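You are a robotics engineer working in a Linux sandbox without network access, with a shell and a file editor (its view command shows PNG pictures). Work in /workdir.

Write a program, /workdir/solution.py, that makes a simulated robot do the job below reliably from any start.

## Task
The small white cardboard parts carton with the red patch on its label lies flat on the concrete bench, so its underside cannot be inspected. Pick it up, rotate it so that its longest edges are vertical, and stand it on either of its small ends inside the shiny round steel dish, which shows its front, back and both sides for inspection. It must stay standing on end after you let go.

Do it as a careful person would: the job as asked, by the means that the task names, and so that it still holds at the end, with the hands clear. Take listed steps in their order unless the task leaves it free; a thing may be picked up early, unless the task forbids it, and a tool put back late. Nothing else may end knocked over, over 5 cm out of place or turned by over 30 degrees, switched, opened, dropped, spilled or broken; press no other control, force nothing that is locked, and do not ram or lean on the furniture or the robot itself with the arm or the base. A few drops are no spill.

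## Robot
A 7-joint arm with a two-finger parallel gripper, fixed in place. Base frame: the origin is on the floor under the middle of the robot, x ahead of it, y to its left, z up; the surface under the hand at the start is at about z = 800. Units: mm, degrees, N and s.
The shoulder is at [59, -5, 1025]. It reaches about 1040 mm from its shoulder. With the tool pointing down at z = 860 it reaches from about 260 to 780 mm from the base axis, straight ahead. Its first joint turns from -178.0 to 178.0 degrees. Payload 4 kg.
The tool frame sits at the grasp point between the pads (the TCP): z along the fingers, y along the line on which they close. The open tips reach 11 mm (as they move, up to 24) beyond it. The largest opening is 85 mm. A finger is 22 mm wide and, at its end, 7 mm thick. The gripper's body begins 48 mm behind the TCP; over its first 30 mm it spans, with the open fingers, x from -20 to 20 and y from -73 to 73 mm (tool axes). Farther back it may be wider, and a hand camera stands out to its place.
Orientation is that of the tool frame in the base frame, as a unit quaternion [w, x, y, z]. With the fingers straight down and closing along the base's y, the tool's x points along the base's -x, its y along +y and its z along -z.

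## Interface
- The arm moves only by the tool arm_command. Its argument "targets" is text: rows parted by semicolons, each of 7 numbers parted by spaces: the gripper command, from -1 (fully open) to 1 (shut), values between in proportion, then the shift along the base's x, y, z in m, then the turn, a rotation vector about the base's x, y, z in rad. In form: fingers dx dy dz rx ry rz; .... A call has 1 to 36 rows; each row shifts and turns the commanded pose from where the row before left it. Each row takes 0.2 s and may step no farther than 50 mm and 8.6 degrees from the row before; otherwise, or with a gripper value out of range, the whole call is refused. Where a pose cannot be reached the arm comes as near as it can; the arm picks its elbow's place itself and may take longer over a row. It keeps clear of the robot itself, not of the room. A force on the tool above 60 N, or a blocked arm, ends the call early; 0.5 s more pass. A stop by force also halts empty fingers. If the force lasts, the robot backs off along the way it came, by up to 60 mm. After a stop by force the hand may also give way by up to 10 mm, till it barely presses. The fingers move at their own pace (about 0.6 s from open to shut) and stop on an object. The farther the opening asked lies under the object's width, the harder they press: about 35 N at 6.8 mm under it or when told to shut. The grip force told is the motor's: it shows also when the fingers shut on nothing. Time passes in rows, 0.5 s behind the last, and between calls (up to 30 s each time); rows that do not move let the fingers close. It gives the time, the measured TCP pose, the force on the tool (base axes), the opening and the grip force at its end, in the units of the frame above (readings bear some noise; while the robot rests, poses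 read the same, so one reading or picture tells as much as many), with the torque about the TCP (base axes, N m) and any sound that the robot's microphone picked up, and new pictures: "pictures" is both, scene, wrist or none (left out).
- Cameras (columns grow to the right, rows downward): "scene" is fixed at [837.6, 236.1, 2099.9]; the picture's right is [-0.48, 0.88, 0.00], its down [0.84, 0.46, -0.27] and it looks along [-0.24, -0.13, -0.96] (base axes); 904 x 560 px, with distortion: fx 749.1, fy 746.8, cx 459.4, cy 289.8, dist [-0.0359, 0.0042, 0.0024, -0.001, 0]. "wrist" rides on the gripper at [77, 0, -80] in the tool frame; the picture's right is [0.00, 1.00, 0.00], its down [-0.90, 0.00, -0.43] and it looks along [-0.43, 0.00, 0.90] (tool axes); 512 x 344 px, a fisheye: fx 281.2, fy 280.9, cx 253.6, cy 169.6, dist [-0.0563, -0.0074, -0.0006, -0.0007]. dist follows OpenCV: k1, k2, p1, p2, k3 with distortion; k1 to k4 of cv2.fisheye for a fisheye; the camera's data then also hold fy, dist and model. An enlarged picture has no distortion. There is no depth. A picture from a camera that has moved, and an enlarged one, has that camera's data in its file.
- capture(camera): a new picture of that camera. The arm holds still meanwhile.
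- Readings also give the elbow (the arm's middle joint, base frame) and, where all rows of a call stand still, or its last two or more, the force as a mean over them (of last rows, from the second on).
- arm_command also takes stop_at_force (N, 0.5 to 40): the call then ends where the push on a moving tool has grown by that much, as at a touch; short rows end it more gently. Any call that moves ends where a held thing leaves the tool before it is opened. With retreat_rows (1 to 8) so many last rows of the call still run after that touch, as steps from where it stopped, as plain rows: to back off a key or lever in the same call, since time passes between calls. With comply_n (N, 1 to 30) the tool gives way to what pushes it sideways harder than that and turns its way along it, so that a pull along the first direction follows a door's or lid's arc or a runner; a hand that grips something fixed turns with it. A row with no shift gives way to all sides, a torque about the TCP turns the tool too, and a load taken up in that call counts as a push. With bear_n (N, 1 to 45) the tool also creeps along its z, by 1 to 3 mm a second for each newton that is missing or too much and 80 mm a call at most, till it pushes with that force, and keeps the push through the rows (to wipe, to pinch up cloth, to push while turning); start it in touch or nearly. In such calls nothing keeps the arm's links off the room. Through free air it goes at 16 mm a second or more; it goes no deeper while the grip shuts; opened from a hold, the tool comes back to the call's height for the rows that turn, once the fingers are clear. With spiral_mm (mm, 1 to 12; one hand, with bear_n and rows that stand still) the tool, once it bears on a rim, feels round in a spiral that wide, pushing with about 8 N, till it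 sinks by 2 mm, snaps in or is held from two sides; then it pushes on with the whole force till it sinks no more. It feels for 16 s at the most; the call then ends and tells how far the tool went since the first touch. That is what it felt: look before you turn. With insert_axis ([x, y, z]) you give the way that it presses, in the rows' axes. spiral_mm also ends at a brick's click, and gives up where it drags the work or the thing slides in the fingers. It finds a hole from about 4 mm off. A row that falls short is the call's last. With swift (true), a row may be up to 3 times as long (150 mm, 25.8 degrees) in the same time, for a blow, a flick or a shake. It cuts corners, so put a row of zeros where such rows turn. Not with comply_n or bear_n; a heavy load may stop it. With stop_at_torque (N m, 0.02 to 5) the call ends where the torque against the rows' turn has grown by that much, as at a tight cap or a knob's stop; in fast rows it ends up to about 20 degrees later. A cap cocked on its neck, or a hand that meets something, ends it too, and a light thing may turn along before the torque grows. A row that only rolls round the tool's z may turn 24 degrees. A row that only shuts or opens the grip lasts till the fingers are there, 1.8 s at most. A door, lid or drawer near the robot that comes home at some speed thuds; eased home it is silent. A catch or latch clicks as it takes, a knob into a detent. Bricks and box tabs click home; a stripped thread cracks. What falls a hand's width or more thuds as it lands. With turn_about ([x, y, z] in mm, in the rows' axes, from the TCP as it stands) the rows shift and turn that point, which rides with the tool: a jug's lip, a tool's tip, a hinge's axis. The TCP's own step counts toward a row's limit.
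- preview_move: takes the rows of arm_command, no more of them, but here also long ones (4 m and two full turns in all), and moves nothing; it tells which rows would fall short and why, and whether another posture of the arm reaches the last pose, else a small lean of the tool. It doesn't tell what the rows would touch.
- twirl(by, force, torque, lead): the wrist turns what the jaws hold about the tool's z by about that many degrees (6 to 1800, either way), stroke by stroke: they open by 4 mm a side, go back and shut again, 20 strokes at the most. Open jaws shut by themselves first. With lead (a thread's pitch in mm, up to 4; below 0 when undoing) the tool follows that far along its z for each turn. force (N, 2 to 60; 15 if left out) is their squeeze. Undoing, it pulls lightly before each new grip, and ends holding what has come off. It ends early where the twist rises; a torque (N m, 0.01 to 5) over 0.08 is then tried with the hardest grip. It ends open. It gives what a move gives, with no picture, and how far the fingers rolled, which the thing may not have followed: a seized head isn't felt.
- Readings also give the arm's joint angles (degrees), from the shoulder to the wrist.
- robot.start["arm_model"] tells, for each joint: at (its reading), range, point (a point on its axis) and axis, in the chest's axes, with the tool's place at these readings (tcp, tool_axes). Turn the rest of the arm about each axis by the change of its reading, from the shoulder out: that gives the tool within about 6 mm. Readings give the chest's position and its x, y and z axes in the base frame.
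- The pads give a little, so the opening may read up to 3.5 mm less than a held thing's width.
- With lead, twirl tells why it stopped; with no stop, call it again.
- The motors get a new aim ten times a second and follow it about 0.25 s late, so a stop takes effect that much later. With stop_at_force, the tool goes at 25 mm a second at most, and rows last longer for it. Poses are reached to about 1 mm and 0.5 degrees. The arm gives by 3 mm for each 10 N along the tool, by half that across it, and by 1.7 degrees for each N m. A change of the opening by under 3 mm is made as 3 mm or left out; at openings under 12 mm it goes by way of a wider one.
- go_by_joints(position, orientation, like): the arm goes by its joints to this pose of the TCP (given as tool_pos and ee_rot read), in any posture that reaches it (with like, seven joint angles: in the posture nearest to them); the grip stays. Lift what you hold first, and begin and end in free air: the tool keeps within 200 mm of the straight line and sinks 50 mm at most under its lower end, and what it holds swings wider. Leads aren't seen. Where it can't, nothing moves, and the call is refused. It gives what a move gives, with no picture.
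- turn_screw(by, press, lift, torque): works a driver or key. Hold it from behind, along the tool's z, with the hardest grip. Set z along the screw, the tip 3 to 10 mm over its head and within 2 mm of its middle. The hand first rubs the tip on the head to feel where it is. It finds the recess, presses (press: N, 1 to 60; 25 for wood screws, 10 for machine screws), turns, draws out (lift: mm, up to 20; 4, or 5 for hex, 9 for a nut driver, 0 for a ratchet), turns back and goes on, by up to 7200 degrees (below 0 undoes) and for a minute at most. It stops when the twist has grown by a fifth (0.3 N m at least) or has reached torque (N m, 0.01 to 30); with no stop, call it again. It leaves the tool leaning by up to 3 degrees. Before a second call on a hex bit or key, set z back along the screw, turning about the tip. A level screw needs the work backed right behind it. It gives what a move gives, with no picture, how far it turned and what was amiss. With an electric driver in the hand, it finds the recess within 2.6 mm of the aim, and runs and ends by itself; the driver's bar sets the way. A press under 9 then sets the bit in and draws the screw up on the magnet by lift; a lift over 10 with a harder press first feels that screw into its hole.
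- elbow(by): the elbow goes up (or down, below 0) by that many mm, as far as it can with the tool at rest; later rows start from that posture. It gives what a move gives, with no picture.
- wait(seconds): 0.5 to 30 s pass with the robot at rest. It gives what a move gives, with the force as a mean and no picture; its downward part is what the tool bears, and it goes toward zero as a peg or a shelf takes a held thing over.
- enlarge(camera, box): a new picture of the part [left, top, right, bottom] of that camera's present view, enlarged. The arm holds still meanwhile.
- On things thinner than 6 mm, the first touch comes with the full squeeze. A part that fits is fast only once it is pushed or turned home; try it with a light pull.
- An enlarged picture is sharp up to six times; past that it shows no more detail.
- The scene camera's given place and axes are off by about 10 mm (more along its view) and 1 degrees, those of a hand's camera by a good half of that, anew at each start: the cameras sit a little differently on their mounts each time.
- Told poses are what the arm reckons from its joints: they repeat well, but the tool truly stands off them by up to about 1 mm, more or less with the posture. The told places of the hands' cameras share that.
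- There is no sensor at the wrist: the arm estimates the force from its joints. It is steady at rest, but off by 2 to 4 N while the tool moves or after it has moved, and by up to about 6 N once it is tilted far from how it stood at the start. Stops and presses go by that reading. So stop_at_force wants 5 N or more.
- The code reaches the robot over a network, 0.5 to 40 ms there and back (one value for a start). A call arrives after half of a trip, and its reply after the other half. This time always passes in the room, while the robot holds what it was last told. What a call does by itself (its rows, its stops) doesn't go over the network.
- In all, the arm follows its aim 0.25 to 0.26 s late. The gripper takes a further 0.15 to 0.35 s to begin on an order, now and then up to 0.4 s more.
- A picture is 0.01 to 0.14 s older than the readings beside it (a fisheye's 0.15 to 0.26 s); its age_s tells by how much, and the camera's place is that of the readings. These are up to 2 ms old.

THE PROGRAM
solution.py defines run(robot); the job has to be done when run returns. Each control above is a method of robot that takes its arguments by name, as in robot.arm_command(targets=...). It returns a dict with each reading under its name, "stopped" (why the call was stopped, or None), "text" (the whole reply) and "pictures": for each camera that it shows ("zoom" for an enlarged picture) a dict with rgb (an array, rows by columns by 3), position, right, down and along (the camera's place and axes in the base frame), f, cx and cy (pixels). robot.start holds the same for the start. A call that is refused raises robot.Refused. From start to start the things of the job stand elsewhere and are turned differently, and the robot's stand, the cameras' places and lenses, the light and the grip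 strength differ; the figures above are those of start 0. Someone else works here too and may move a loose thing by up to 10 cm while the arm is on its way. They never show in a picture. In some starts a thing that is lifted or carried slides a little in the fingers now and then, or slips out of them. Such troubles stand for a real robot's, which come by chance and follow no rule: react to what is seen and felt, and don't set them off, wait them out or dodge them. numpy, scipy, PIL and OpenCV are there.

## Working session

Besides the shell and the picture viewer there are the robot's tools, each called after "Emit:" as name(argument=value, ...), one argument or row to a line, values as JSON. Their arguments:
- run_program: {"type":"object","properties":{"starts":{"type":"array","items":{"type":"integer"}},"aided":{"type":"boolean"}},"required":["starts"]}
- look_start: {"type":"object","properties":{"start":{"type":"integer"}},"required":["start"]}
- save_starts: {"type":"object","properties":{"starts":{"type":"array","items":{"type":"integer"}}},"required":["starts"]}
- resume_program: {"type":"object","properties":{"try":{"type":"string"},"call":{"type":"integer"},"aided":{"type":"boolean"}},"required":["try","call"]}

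Start 0 reads:
time_s: 0.0
tool_pos: [415.9, -249.6, 1092.6]
ee_rot: [0.0, 0.0, 1.0, 0.0]
wrist_force: [0.0, 0.0, 0.0]
ft_torque: [0.0, 0.0, 0.0]
opening: 85.3
grip_force: 0.0
joint angles: [-11.6, 17.9, 33.9, 78.9, -9.9, 86.1, -135.2]
elbow: [188.9, -33.1, 1424.1]
chest position: [0.3, 0.0, 1024.6]
chest axes: [[1.0, 0.0, 0.0], [0.0, 1.0, 0.0], [0.0, 0.0, 1.0]]
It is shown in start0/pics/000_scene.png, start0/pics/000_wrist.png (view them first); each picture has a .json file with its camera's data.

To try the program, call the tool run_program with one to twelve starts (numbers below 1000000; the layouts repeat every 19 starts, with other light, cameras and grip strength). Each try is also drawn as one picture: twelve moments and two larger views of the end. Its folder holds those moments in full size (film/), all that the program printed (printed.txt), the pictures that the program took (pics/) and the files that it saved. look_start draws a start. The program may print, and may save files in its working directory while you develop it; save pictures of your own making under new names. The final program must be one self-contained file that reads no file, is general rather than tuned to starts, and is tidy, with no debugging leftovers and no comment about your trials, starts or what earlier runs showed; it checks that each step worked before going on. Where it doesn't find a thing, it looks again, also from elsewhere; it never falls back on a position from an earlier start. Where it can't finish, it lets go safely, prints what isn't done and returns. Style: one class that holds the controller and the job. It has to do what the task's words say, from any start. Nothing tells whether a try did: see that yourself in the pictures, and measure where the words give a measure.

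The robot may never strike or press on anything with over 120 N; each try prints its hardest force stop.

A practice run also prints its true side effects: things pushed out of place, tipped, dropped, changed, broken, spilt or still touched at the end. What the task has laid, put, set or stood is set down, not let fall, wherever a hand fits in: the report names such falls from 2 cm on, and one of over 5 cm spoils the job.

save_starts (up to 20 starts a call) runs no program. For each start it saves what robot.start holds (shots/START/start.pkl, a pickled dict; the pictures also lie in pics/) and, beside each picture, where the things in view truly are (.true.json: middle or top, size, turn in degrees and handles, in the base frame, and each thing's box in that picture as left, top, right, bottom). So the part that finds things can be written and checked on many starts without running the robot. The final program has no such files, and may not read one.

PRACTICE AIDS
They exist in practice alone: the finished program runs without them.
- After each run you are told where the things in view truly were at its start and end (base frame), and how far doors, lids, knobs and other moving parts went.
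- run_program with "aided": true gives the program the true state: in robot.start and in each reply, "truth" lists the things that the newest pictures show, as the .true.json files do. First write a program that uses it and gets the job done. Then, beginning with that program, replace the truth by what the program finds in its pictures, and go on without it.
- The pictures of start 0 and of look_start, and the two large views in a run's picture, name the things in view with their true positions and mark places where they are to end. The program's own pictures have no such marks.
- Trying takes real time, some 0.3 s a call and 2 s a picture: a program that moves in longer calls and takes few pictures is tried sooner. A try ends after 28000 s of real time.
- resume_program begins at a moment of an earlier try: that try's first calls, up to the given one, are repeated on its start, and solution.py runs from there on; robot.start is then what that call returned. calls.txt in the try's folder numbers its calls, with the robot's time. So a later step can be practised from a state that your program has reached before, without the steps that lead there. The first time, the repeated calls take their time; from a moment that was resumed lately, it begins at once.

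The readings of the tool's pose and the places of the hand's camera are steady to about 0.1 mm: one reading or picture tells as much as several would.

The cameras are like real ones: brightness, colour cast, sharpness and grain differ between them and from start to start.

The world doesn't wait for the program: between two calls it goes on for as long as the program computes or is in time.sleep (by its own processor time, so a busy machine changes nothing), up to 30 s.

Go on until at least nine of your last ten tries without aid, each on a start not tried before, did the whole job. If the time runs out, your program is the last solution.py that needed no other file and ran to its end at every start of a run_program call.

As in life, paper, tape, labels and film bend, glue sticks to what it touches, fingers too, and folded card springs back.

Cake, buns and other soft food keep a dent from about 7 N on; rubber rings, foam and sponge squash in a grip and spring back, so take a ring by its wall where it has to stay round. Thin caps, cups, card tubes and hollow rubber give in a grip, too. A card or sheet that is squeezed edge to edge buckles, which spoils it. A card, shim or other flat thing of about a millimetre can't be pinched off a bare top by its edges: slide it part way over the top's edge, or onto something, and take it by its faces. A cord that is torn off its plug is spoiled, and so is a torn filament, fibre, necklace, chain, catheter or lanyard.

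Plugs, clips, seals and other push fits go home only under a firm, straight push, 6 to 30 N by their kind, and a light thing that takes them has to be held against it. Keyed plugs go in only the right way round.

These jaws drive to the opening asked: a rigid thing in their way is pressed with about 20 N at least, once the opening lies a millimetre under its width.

```bash
cd /workdir; ls -laR . | head -50; cat start0/pics/*.json
```

```text
.:
total 16
drwxr-xr-x  4 agent agent 4096 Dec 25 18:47 .
drwxr-xr-x 22 root  root  4096 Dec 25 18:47 ..
drwxr-xr-x  2 agent agent 4096 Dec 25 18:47 pics
drwxr-xr-x  3 agent agent 4096 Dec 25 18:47 start0

./pics:
total 8
drwxr-xr-x 2 agent agent 4096 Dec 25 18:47 .
drwxr-xr-x 4 agent agent 4096 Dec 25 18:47 ..

./start0:
total 12
drwxr-xr-x 3 agent agent 4096 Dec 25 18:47 .
drwxr-xr-x 4 agent agent 4096 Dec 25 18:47 ..
drwxr-xr-x 2 agent agent 4096 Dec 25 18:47 pics

./start0/pics:
total 1020
drwxr-xr-x 2 agent agent   4096 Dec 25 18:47 .
drwxr-xr-x 3 agent agent   4096 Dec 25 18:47 ..
-rw-r--r-- 1 agent agent    273 Jan  1  1970 000_scene.json
-rw-r--r-- 1 agent agent 791355 Jan  1  1970 000_scene.png
-rw-r--r-- 1 agent agent    275 Jan  1  1970 000_wrist.json
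-rw-r--r-- 1 agent agent 231797 Jan  1  1970 000_wrist.png
{"position": [837.6, 236.1, 2099.9], "right": [-0.4806, 0.877, 0.0], "down": [0.8433, 0.4621, -0.2745], "along": [-0.2407, -0.1319, -0.9616], "f": 749.1, "cx": 459.4, "cy": 289.8, "fy": 746.8, "dist": [-0.0359, 0.0042, 0.0024, -0.001, 0], "model": "radial", "age_s": 0.028}{"position": [338.0, -249.5, 1172.8], "right": [-0.0008, 1.0, -0.0006], "down": [0.9026, 0.0009, 0.4304], "along": [0.4304, -0.0002, -0.9026], "f": 281.2, "cx": 253.6, "cy": 169.6, "fy": 280.9, "dist": [-0.0563, -0.0074, -0.0006, -0.0007], "model": "fisheye", "age_s": 0.224}
```

View /workdir/start0/pics/000_scene.png

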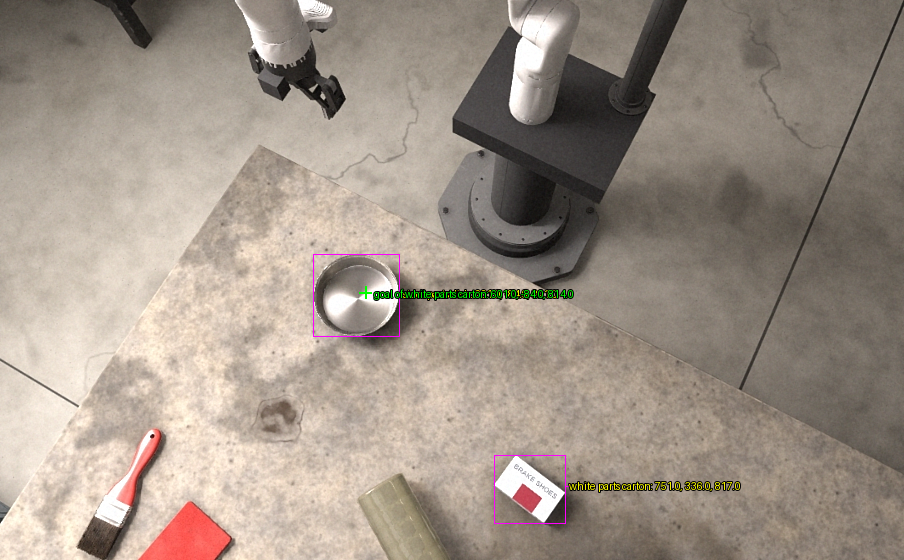

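View /workdir/start0/pics/000_wrist.png

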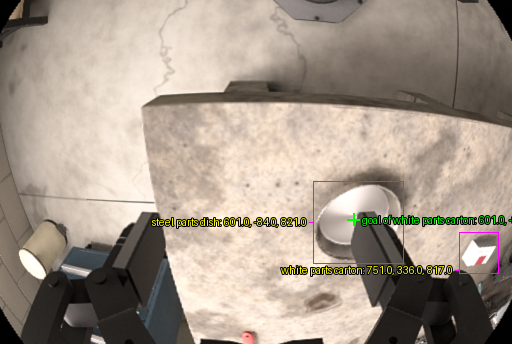

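Emit:
save_starts(
  starts=[0,1,2,3,4,5,6,7,8,9,10,11,12,13,14,15,16,17,18],
)

```text
shots/0: start.pkl, pics/000_scene.true.json, pics/000_wrist.true.json
shots/1: start.pkl, pics/000_scene.true.json, pics/000_wrist.true.json
shots/2: start.pkl, pics/000_scene.true.json, pics/000_wrist.true.json
shots/3: start.pkl, pics/000_scene.true.json, pics/000_wrist.true.json
shots/4: start.pkl, pics/000_scene.true.json, pics/000_wrist.true.json
shots/5: start.pkl, pics/000_scene.true.json, pics/000_wrist.true.json
shots/6: start.pkl, pics/000_scene.true.json, pics/000_wrist.true.json
shots/7: start.pkl, pics/000_scene.true.json, pics/000_wrist.true.json
shots/8: start.pkl, pics/000_scene.true.json, pics/000_wrist.true.json
shots/9: start.pkl, pics/000_scene.true.json, pics/000_wrist.true.json
shots/10: start.pkl, pics/000_scene.true.json, pics/000_wrist.true.json
shots/11: start.pkl, pics/000_scene.true.json, pics/000_wrist.true.json
shots/12: start.pkl, pics/000_scene.true.json, pics/000_wrist.true.json
shots/13: start.pkl, pics/000_scene.true.json, pics/000_wrist.true.json
shots/14: start.pkl, pics/000_scene.true.json, pics/000_wrist.true.json
shots/15: start.pkl, pics/000_scene.true.json, pics/000_wrist.true.json
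shots/16: start.pkl, pics/000_scene.true.json, pics/000_wrist.true.json
shots/17: start.pkl, pics/000_scene.true.json, pics/000_wrist.true.json
shots/18: start.pkl, pics/000_scene.true.json, pics/000_wrist.true.json
```

```bash
cd /workdir; ls -R shots | head -30; cat shots/0/pics/*.true.json; nproc; free -g; python3 -c "import cv2,scipy,numpy,sys;print(cv2.__version__,scipy.__version__,numpy.__version__,sys.version)"
```

```text
shots:
0
1
10
11
12
13
14
15
16
17
18
2
3
4
5
6
7
8
9

shots/0:
pics
start.pkl

shots/0/pics:
000_scene.json
000_scene.png
000_scene.true.json
000_wrist.json
{"time_s": 0.0, "things": [{"name": "white parts carton", "centre": [751.0, 336.0, 817.0], "size": [100.0, 60.0, 35.0], "yaw": 81.0, "tilt": 0, "foot_top_z": [800.0, 835.0], "box": [494, 455, 565, 523]}, {"name": "parts dish", "top": [601.0, -84.0, 814.0], "size": [94.0, 94.0], "yaw": 51.0}, {"name": "steel parts dish", "centre": [601.0, -84.0, 821.0], "size": [150.0, 146.0, 42.0], "yaw": 51.0, "tilt": 0, "foot_top_z": [800.0, 842.0], "box": [313, 254, 399, 336]}]}{"time_s": 0.0, "things": [{"name": "white parts carton", "centre": [751.0, 336.0, 817.0], "size": [100.0, 60.0, 35.0], "yaw": 81.0, "tilt": 0, "foot_top_z": [800.0, 835.0], "box": [459, 232, 498, 273]}, {"name": "parts dish", "top": [601.0, -84.0, 814.0], "size": [94.0, 94.0], "yaw": 51.0}, {"name": "steel parts dish", "centre": [601.0, -84.0, 821.0], "size": [150.0, 146.0, 42.0], "yaw": 51.0, "tilt": 0, "foot_top_z": [800.0, 842.0], "box": [313, 181, 403, 263]}]}2
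               total        used        free      shared  buff/cache   available
Mem:               3           0           3           0           0           3
Swap:              0           0           0
4.12.0 1.16.1 2.3.5 3.13.15 (main, Aug  5 2026, 12:25:43) [GCC 15.3.0]
```

```bash
cd /workdir; cat > ov.py <<'E'
import json,pickle,numpy as np,cv2
for i in range(19):
    t=json.load(open(f'shots/{i}/pics/000_scene.true.json'))
    s=pickle.load(open(f'shots/{i}/start.pkl','rb'))
    p=s['pictures']['scene']
    print(i,s['tool_pos'],s['ee_rot'],p['position'],np.round(p['along'],2),p['f'],p['rgb'].shape, s['chest_position'] if 'chest_position' in s else s.get('chest position'))
    for th in t['things']: print('    ',{k:v for k,v in th.items()})
s=pickle.load(open(f'shots/0/start.pkl','rb'))
for k,v in s.items():
    if k!='pictures': print(k,repr(v))
    else:
        for c,p in v.items(): print(c,{a:(b if a!='rgb' else b.shape) for a,b in p.items()})
ims=[pickle.load(open(f'shots/{i}/start.pkl','rb'))['pictures']['scene']['rgb'] for i in range(19)]
for j in range(0,19,4):
    g=ims[j:j+4]
    while len(g)<4: g.append(np.zeros_like(ims[0]))
    g=[cv2.resize(x,(904,560)) for x in g]
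    cv2.imwrite(f'pics/ov{j//4}.png',np.vstack([np.hstack(g[:2]),np.hstack(g[2:])])[...,::-1])
E
python3 ov.py
```

```text
0 [415.9, -249.6, 1092.6] [0.0, 0.0, 1.0, 0.0] [ 837.6  236.1 2099.9] [-0.24 -0.13 -0.96] 749.1 (560, 904, 3) [0.3, 0.0, 1024.6]
     {'name': 'white parts carton', 'centre': [751.0, 336.0, 817.0], 'size': [100.0, 60.0, 35.0], 'yaw': 81.0, 'tilt': 0, 'foot_top_z': [800.0, 835.0], 'box': [494, 455, 565, 523]}
     {'name': 'parts dish', 'top': [601.0, -84.0, 814.0], 'size': [94.0, 94.0], 'yaw': 51.0}
     {'name': 'steel parts dish', 'centre': [601.0, -84.0, 821.0], 'size': [150.0, 146.0, 42.0], 'yaw': 51.0, 'tilt': 0, 'foot_top_z': [800.0, 842.0], 'box': [313, 254, 399, 336]}
1 [376.6, -4.3, 1127.2] [0.0, 0.001, 1.0, 0.0] [ 805.8   40.2 1698.4] [-0.3   0.04 -0.95] 656.7 (560, 904, 3) [-0.1, -0.0, 1024.7]
     {'name': 'white parts carton', 'centre': [670.0, 196.0, 817.0], 'size': [100.0, 60.0, 35.0], 'yaw': -179.0, 'tilt': 0, 'foot_top_z': [800.0, 835.0], 'box': [524, 337, 584, 418]}
     {'name': 'parts dish', 'top': [740.0, -39.0, 814.0], 'size': [94.0, 94.0], 'yaw': 116.0}
2 [456.7, -48.9, 1120.7] [0.0, 0.001, 1.0, 0.001] [ 799. -179. 1656.] [-0.27  0.19 -0.94] 671.1 (560, 904, 3) [-0.1, -0.1, 1024.8]
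     {'name': 'white parts carton', 'centre': [688.0, 74.0, 817.0], 'size': [100.0, 60.0, 35.0], 'yaw': -121.0, 'tilt': 0, 'foot_top_z': [800.0, 835.0], 'box': [533, 304, 620, 362]}
     {'name': 'parts dish', 'top': [702.0, -127.0, 814.0], 'size': [94.0, 94.0], 'yaw': -128.0}
     {'name': 'steel parts dish', 'centre': [702.0, -127.0, 821.0], 'size': [150.0, 146.0, 42.0], 'yaw': -128.0, 'tilt': 0, 'foot_top_z': [800.0, 842.0], 'box': [393, 370, 519, 497]}
3 [398.7, 228.3, 1125.4] [0.0, 0.001, 1.0, 0.0] [ 447.9 -139.4 1768.9] [ 0.04  0.09 -0.99] 600.4 (560, 904, 3) [0.0, 0.2, 1024.8]
     {'name': 'white parts carton', 'centre': [660.0, 2.0, 817.0], 'size': [100.0, 60.0, 35.0], 'yaw': 58.0, 'tilt': 0, 'foot_top_z': [800.0, 835.0], 'box': [528, 168, 578, 239]}
     {'name': 'parts dish', 'top': [548.0, -335.0, 814.0], 'size': [94.0, 94.0], 'yaw': 8.0}
4 [447.2, -104.9, 1128.6] [0.0, 0.0, 1.0, 0.0] [ 813.6  111.6 1752.5] [-0.25 -0.13 -0.96] 694.5 (560, 904, 3) [-0.1, -0.0, 1024.8]
     {'name': 'white parts carton', 'centre': [759.0, 219.0, 817.0], 'size': [100.0, 60.0, 35.0], 'yaw': 60.0, 'tilt': 0, 'foot_top_z': [800.0, 835.0], 'box': [512, 433, 594, 524]}
     {'name': 'parts dish', 'top': [893.0, -50.0, 814.0], 'size': [94.0, 94.0], 'yaw': -90.0}
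5 [430.7, 23.7, 1130.5] [0.001, 0.001, 1.0, 0.0] [ 483.2 -291.9 1730.3] [ 0.15  0.24 -0.96] 739.2 (560, 904, 3) [0.1, 0.0, 1024.8]
     {'name': 'white parts carton', 'centre': [680.0, 48.0, 817.0], 'size': [100.0, 60.0, 35.0], 'yaw': 169.0, 'tilt': 0, 'foot_top_z': [800.0, 835.0], 'box': [407, 162, 493, 234]}
     {'name': 'parts dish', 'top': [695.0, -325.0, 814.0], 'size': [94.0, 94.0], 'yaw': 125.0}
6 [407.8, -167.9, 1105.2] [0.0, 0.0, 1.0, 0.0] [ 635.1   22.7 1766.6] [-0.17 -0.05 -0.98] 749.1 (560, 904, 3) [0.1, -0.0, 1024.8]
     {'name': 'white parts carton', 'centre': [545.0, 170.0, 817.0], 'size': [100.0, 60.0, 35.0], 'yaw': -42.0, 'tilt': 0, 'foot_top_z': [800.0, 835.0], 'box': [545, 351, 643, 434]}
     {'name': 'parts dish', 'top': [702.0, -170.0, 814.0], 'size': [94.0, 94.0], 'yaw': 85.0}
     {'name': 'steel parts dish', 'centre': [702.0, -170.0, 821.0], 'size': [150.0, 146.0, 42.0], 'yaw': 85.0, 'tilt': 0, 'foot_top_z': [800.0, 842.0], 'box': [229, 370, 353, 497]}
7 [512.4, -179.1, 1037.5] [-0.002, 0.001, 1.0, 0.002] [ 418.2  169.2 1711.5] [ 0.11 -0.09 -0.99] 650.3 (560, 904, 3) [0.1, 0.1, 1024.8]
     {'name': 'white parts carton', 'centre': [573.0, 312.0, 817.0], 'size': [100.0, 60.0, 35.0], 'yaw': 26.0, 'tilt': 0, 'foot_top_z': [800.0, 835.0], 'box': [273, 319, 363, 392]}
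     {'name': 'parts dish', 'top': [626.0, -32.0, 814.0], 'size': [94.0, 94.0], 'yaw': -78.0}
     {'name': 'steel parts dish', 'centre': [626.0, -32.0, 821.0], 'size': [150.0, 146.0, 42.0], 'yaw': -78.0, 'tilt': 0, 'foot_top_z': [800.0, 842.0], 'box': [440, 122, 548, 226]}
8 [420.4, -185.6, 1133.5] [0.0, 0.0, 1.0, 0.001] [ 795.6  -49.6 1719.8] [-0.3  -0.07 -0.95] 749.1 (560, 904, 3) [-0.1, -0.1, 1024.8]
     {'name': 'white parts carton', 'centre': [689.0, 80.0, 817.0], 'size': [100.0, 60.0, 35.0], 'yaw': -176.0, 'tilt': 0, 'foot_top_z': [800.0, 835.0], 'box': [577, 431, 639, 527]}
     {'name': 'parts dish', 'top': [748.0, -262.0, 814.0], 'size': [94.0, 94.0], 'yaw': 84.0}
9 [447.3, 105.8, 1094.1] [0.0, 0.001, 1.0, -0.001] [ 323.5 -348.1 2013.6] [ 0.22  0.24 -0.95] 749.1 (560, 904, 3) [-0.0, 0.1, 1024.7]
     {'name': 'white parts carton', 'centre': [660.0, 13.0, 817.0], 'size': [100.0, 60.0, 35.0], 'yaw': 141.0, 'tilt': 0, 'foot_top_z': [800.0, 835.0], 'box': [439, 219, 500, 262]}
     {'name': 'parts dish', 'top': [641.0, -272.0, 814.0], 'size': [94.0, 94.0], 'yaw': -93.0}
10 [266.2, -351.9, 1030.2] [0.0, 0.0, 1.0, -0.001] [ 624.8    2.1 1760.3] [-0.15 -0.2  -0.97] 620.1 (560, 904, 3) [0.1, 0.0, 1024.7]
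     {'name': 'white parts carton', 'centre': [662.0, 51.0, 817.0], 'size': [100.0, 60.0, 35.0], 'yaw': 151.0, 'tilt': 0, 'foot_top_z': [800.0, 835.0], 'box': [416, 470, 491, 523]}
     {'name': 'parts dish', 'top': [662.0, -313.0, 814.0], 'size': [94.0, 94.0], 'yaw': 20.0}
11 [452.4, -79.5, 1061.8] [0.0, 0.002, 1.0, 0.001] [ 534.6   97.3 1734.2] [-0.05 -0.08 -1.  ] 578.3 (560, 904, 3) [-0.0, 0.0, 1024.8]
     {'name': 'white parts carton', 'centre': [648.0, 232.0, 817.0], 'size': [100.0, 60.0, 35.0], 'yaw': 94.0, 'tilt': 0, 'foot_top_z': [800.0, 835.0], 'box': [396, 418, 465, 498]}
     {'name': 'parts dish', 'top': [585.0, -136.0, 814.0], 'size': [94.0, 94.0], 'yaw': 70.0}
     {'name': 'steel parts dish', 'centre': [585.0, -136.0, 821.0], 'size': [150.0, 146.0, 42.0], 'yaw': 70.0, 'tilt': 0, 'foot_top_z': [800.0, 842.0], 'box': [291, 186, 388, 282]}
12 [441.8, -212.5, 1095.4] [0.0, 0.0, 1.0, 0.0] [ 767.8  145.5 1705.6] [-0.23 -0.26 -0.94] 671.8 (560, 904, 3) [0.1, 0.1, 1024.8]
     {'name': 'white parts carton', 'centre': [724.0, 136.0, 817.0], 'size': [100.0, 60.0, 35.0], 'yaw': -57.0, 'tilt': 0, 'foot_top_z': [800.0, 835.0], 'box': [432, 462, 523, 532]}
     {'name': 'parts dish', 'top': [819.0, -65.0, 814.0], 'size': [94.0, 94.0], 'yaw': -91.0}
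13 [416.8, 194.3, 1061.7] [0.0, 0.0, 1.0, 0.0] [ 956.9   -7.5 1757.4] [-0.4   0.06 -0.91] 749.1 (560, 904, 3) [0.1, 0.0, 1024.9]
     {'name': 'white parts carton', 'centre': [791.0, 327.0, 817.0], 'size': [100.0, 60.0, 35.0], 'yaw': -39.0, 'tilt': 0, 'foot_top_z': [800.0, 835.0], 'box': [657, 399, 740, 496]}
     {'name': 'parts dish', 'top': [704.0, -276.0, 814.0], 'size': [94.0, 94.0], 'yaw': 93.0}
14 [429.2, 93.6, 1087.0] [0.0, 0.001, 1.0, 0.0] [ 634.8 -269.  1741.4] [-0.07  0.3  -0.95] 663.1 (560, 904, 3) [-0.1, 0.1, 1024.9]
     {'name': 'white parts carton', 'centre': [580.0, 154.0, 817.0], 'size': [100.0, 60.0, 35.0], 'yaw': 75.0, 'tilt': 0, 'foot_top_z': [800.0, 835.0], 'box': [464, 165, 530, 243]}
     {'name': 'parts dish', 'top': [768.0, -181.0, 814.0], 'size': [94.0, 94.0], 'yaw': 170.0}
15 [367.1, -276.2, 1134.6] [-0.001, 0.0, 1.0, 0.001] [ 832.1  373.5 2108.8] [-0.3  -0.34 -0.89] 749.1 (560, 904, 3) [0.1, -0.1, 1024.8]
     {'name': 'white parts carton', 'centre': [461.0, 218.0, 817.0], 'size': [100.0, 60.0, 35.0], 'yaw': 55.0, 'tilt': 0, 'foot_top_z': [800.0, 835.0], 'box': [549, 412, 595, 476]}
     {'name': 'parts dish', 'top': [754.0, -233.0, 814.0], 'size': [94.0, 94.0], 'yaw': 31.0}
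16 [368.9, -201.3, 1135.3] [0.0, 0.0, 1.0, 0.0] [ 659.1  284.9 1695.3] [-0.31 -0.31 -0.9 ] 664.2 (560, 904, 3) [-0.2, -0.0, 1024.8]
     {'name': 'white parts carton', 'centre': [504.0, 266.0, 817.0], 'size': [100.0, 60.0, 35.0], 'yaw': 163.0, 'tilt': 0, 'foot_top_z': [800.0, 835.0], 'box': [491, 463, 586, 548]}
     {'name': 'parts dish', 'top': [694.0, 73.0, 814.0], 'size': [94.0, 94.0], 'yaw': 126.0}
17 [535.9, -90.0, 1034.3] [0.0, 0.0, 1.0, 0.0] [ 747.4  103.1 1660.6] [-0.23 -0.13 -0.96] 749.1 (560, 904, 3) [0.0, -0.2, 1024.9]
     {'name': 'white parts carton', 'centre': [665.0, 100.0, 817.0], 'size': [100.0, 60.0, 35.0], 'yaw': -136.0, 'tilt': 0, 'foot_top_z': [800.0, 835.0], 'box': [442, 367, 520, 471]}
     {'name': 'parts dish', 'top': [677.0, -68.0, 814.0], 'size': [94.0, 94.0], 'yaw': 154.0}
     {'name': 'steel parts dish', 'centre': [677.0, -68.0, 821.0], 'size': [150.0, 146.0, 42.0], 'yaw': 154.0, 'tilt': 0, 'foot_top_z': [800.0, 842.0], 'box': [275, 289, 410, 422]}
18 [477.9, 258.2, 1081.1] [0.001, 0.0, 1.0, 0.0] [ 888.3  -75.9 1720.3] [-0.3   0.14 -0.94] 573.3 (560, 904, 3) [-0.1, -0.1, 1024.9]
     {'name': 'white parts carton', 'centre': [623.0, 139.0, 817.0], 'size': [100.0, 60.0, 35.0], 'yaw': -52.0, 'tilt': 0, 'foot_top_z': [800.0, 835.0], 'box': [477, 243, 536, 314]}
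     {'name': 'parts dish', 'top': [859.0, -33.0, 814.0], 'size': [94.0, 94.0], 'yaw': 102.0}
stopped None
text 'time_s: 0.0\ntool_pos: [415.9, -249.6, 1092.6]\nee_rot: [0.0, 0.0, 1.0, 0.0]\nwrist_force: [0.0, 0.0, 0.0]\nft_torque: [0.0, 0.0, 0.0]\nopening: 85.3\ngrip_force: 0.0\njoint angles: [-11.6, 17.9, 33.9, 78.9, -9.9, 86.1, -135.2]\nelbow: [188.9, -33.1, 1424.1]\nchest position: [0.3, 0.0, 1024.6]\nchest axes: [[1.0, 0.0, 0.0], [0.0, 1.0, 0.0], [0.0, 0.0, 1.0]]'
time_s 0.0
tool_pos [415.9, -249.6, 1092.6]
ee_rot [0.0, 0.0, 1.0, 0.0]
wrist_force [0.0, 0.0, 0.0]
ft_torque [0.0, 0.0, 0.0]
opening 85.3
grip_force 0.0
joint angles [-11.6, 17.9, 33.9, 78.9, -9.9, 86.1, -135.2]
elbow [188.9, -33.1, 1424.1]
chest position [0.3, 0.0, 1024.6]
chest axes [[1.0, 0.0, 0.0], [0.0, 1.0, 0.0], [0.0, 0.0, 1.0]]
scene {'position': array([ 837.6,  236.1, 2099.9]), 'right': array([-0.4806,  0.877 ,  0.    ]), 'down': array([ 0.8433,  0.4621, -0.2745]), 'along': array([-0.2407, -0.1319, -0.9616]), 'f': 749.1, 'cx': 459.4, 'cy': 289.8, 'fy': 746.8, 'dist': array([-0.0359,  0.0042,  0.0024, -0.001 ,  0.    ]), 'model': 'radial', 'age_s': 0.028, 'rgb': (560, 904, 3)}
wrist {'position': array([ 338. , -249.5, 1172.8]), 'right': array([-8.e-04,  1.e+00, -6.e-04]), 'down': array([9.026e-01, 9.000e-04, 4.304e-01]), 'along': array([ 4.304e-01, -2.000e-04, -9.026e-01]), 'f': 281.2, 'cx': 253.6, 'cy': 169.6, 'fy': 280.9, 'dist': array([-0.0563, -0.0074, -0.0006, -0.0007]), 'model': 'fisheye', 'age_s': 0.224, 'rgb': (344, 512, 3)}
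arm_model {'at': [-11.57, 17.88, 33.89, 78.89, -9.87, 86.15, -135.16], 'range': [[-175.0, 175.0], [-126.0, 126.0], [-175.0, 175.0], [2.0, 145.0], [-175.0, 175.0], [-117.0, 117.0], [-175.0, 175.0]], 'point': [[60.0, 0.0, -128.4], [58.9, -5.3, 0.0], [120.9, -24.5, 200.2], [188.6, -32.9, 399.3], [340.4, -175.0, 384.3], [415.5, -249.4, 377.2], [415.7, -249.4, 209.8]], 'axis': [[0.0, 0.0, 1.0], [0.2006, 0.9797, 0.0], [-0.3008, 0.0616, -0.9517], [0.6864, 0.7068, -0.1712], [-0.7076, 0.7034, 0.0668], [0.705, 0.7092, -0.0002], [-0.0001, 0.0004, 1.0]], 'slides': [False, False, False, False, False, False, False], 'tcp': [415.7, -249.4, 67.7], 'tool_axes': [[-1.0, -0.0002, -0.0001], [-0.0002, 1.0, -0.0004], [0.0001, -0.0004, -1.0]]}
```

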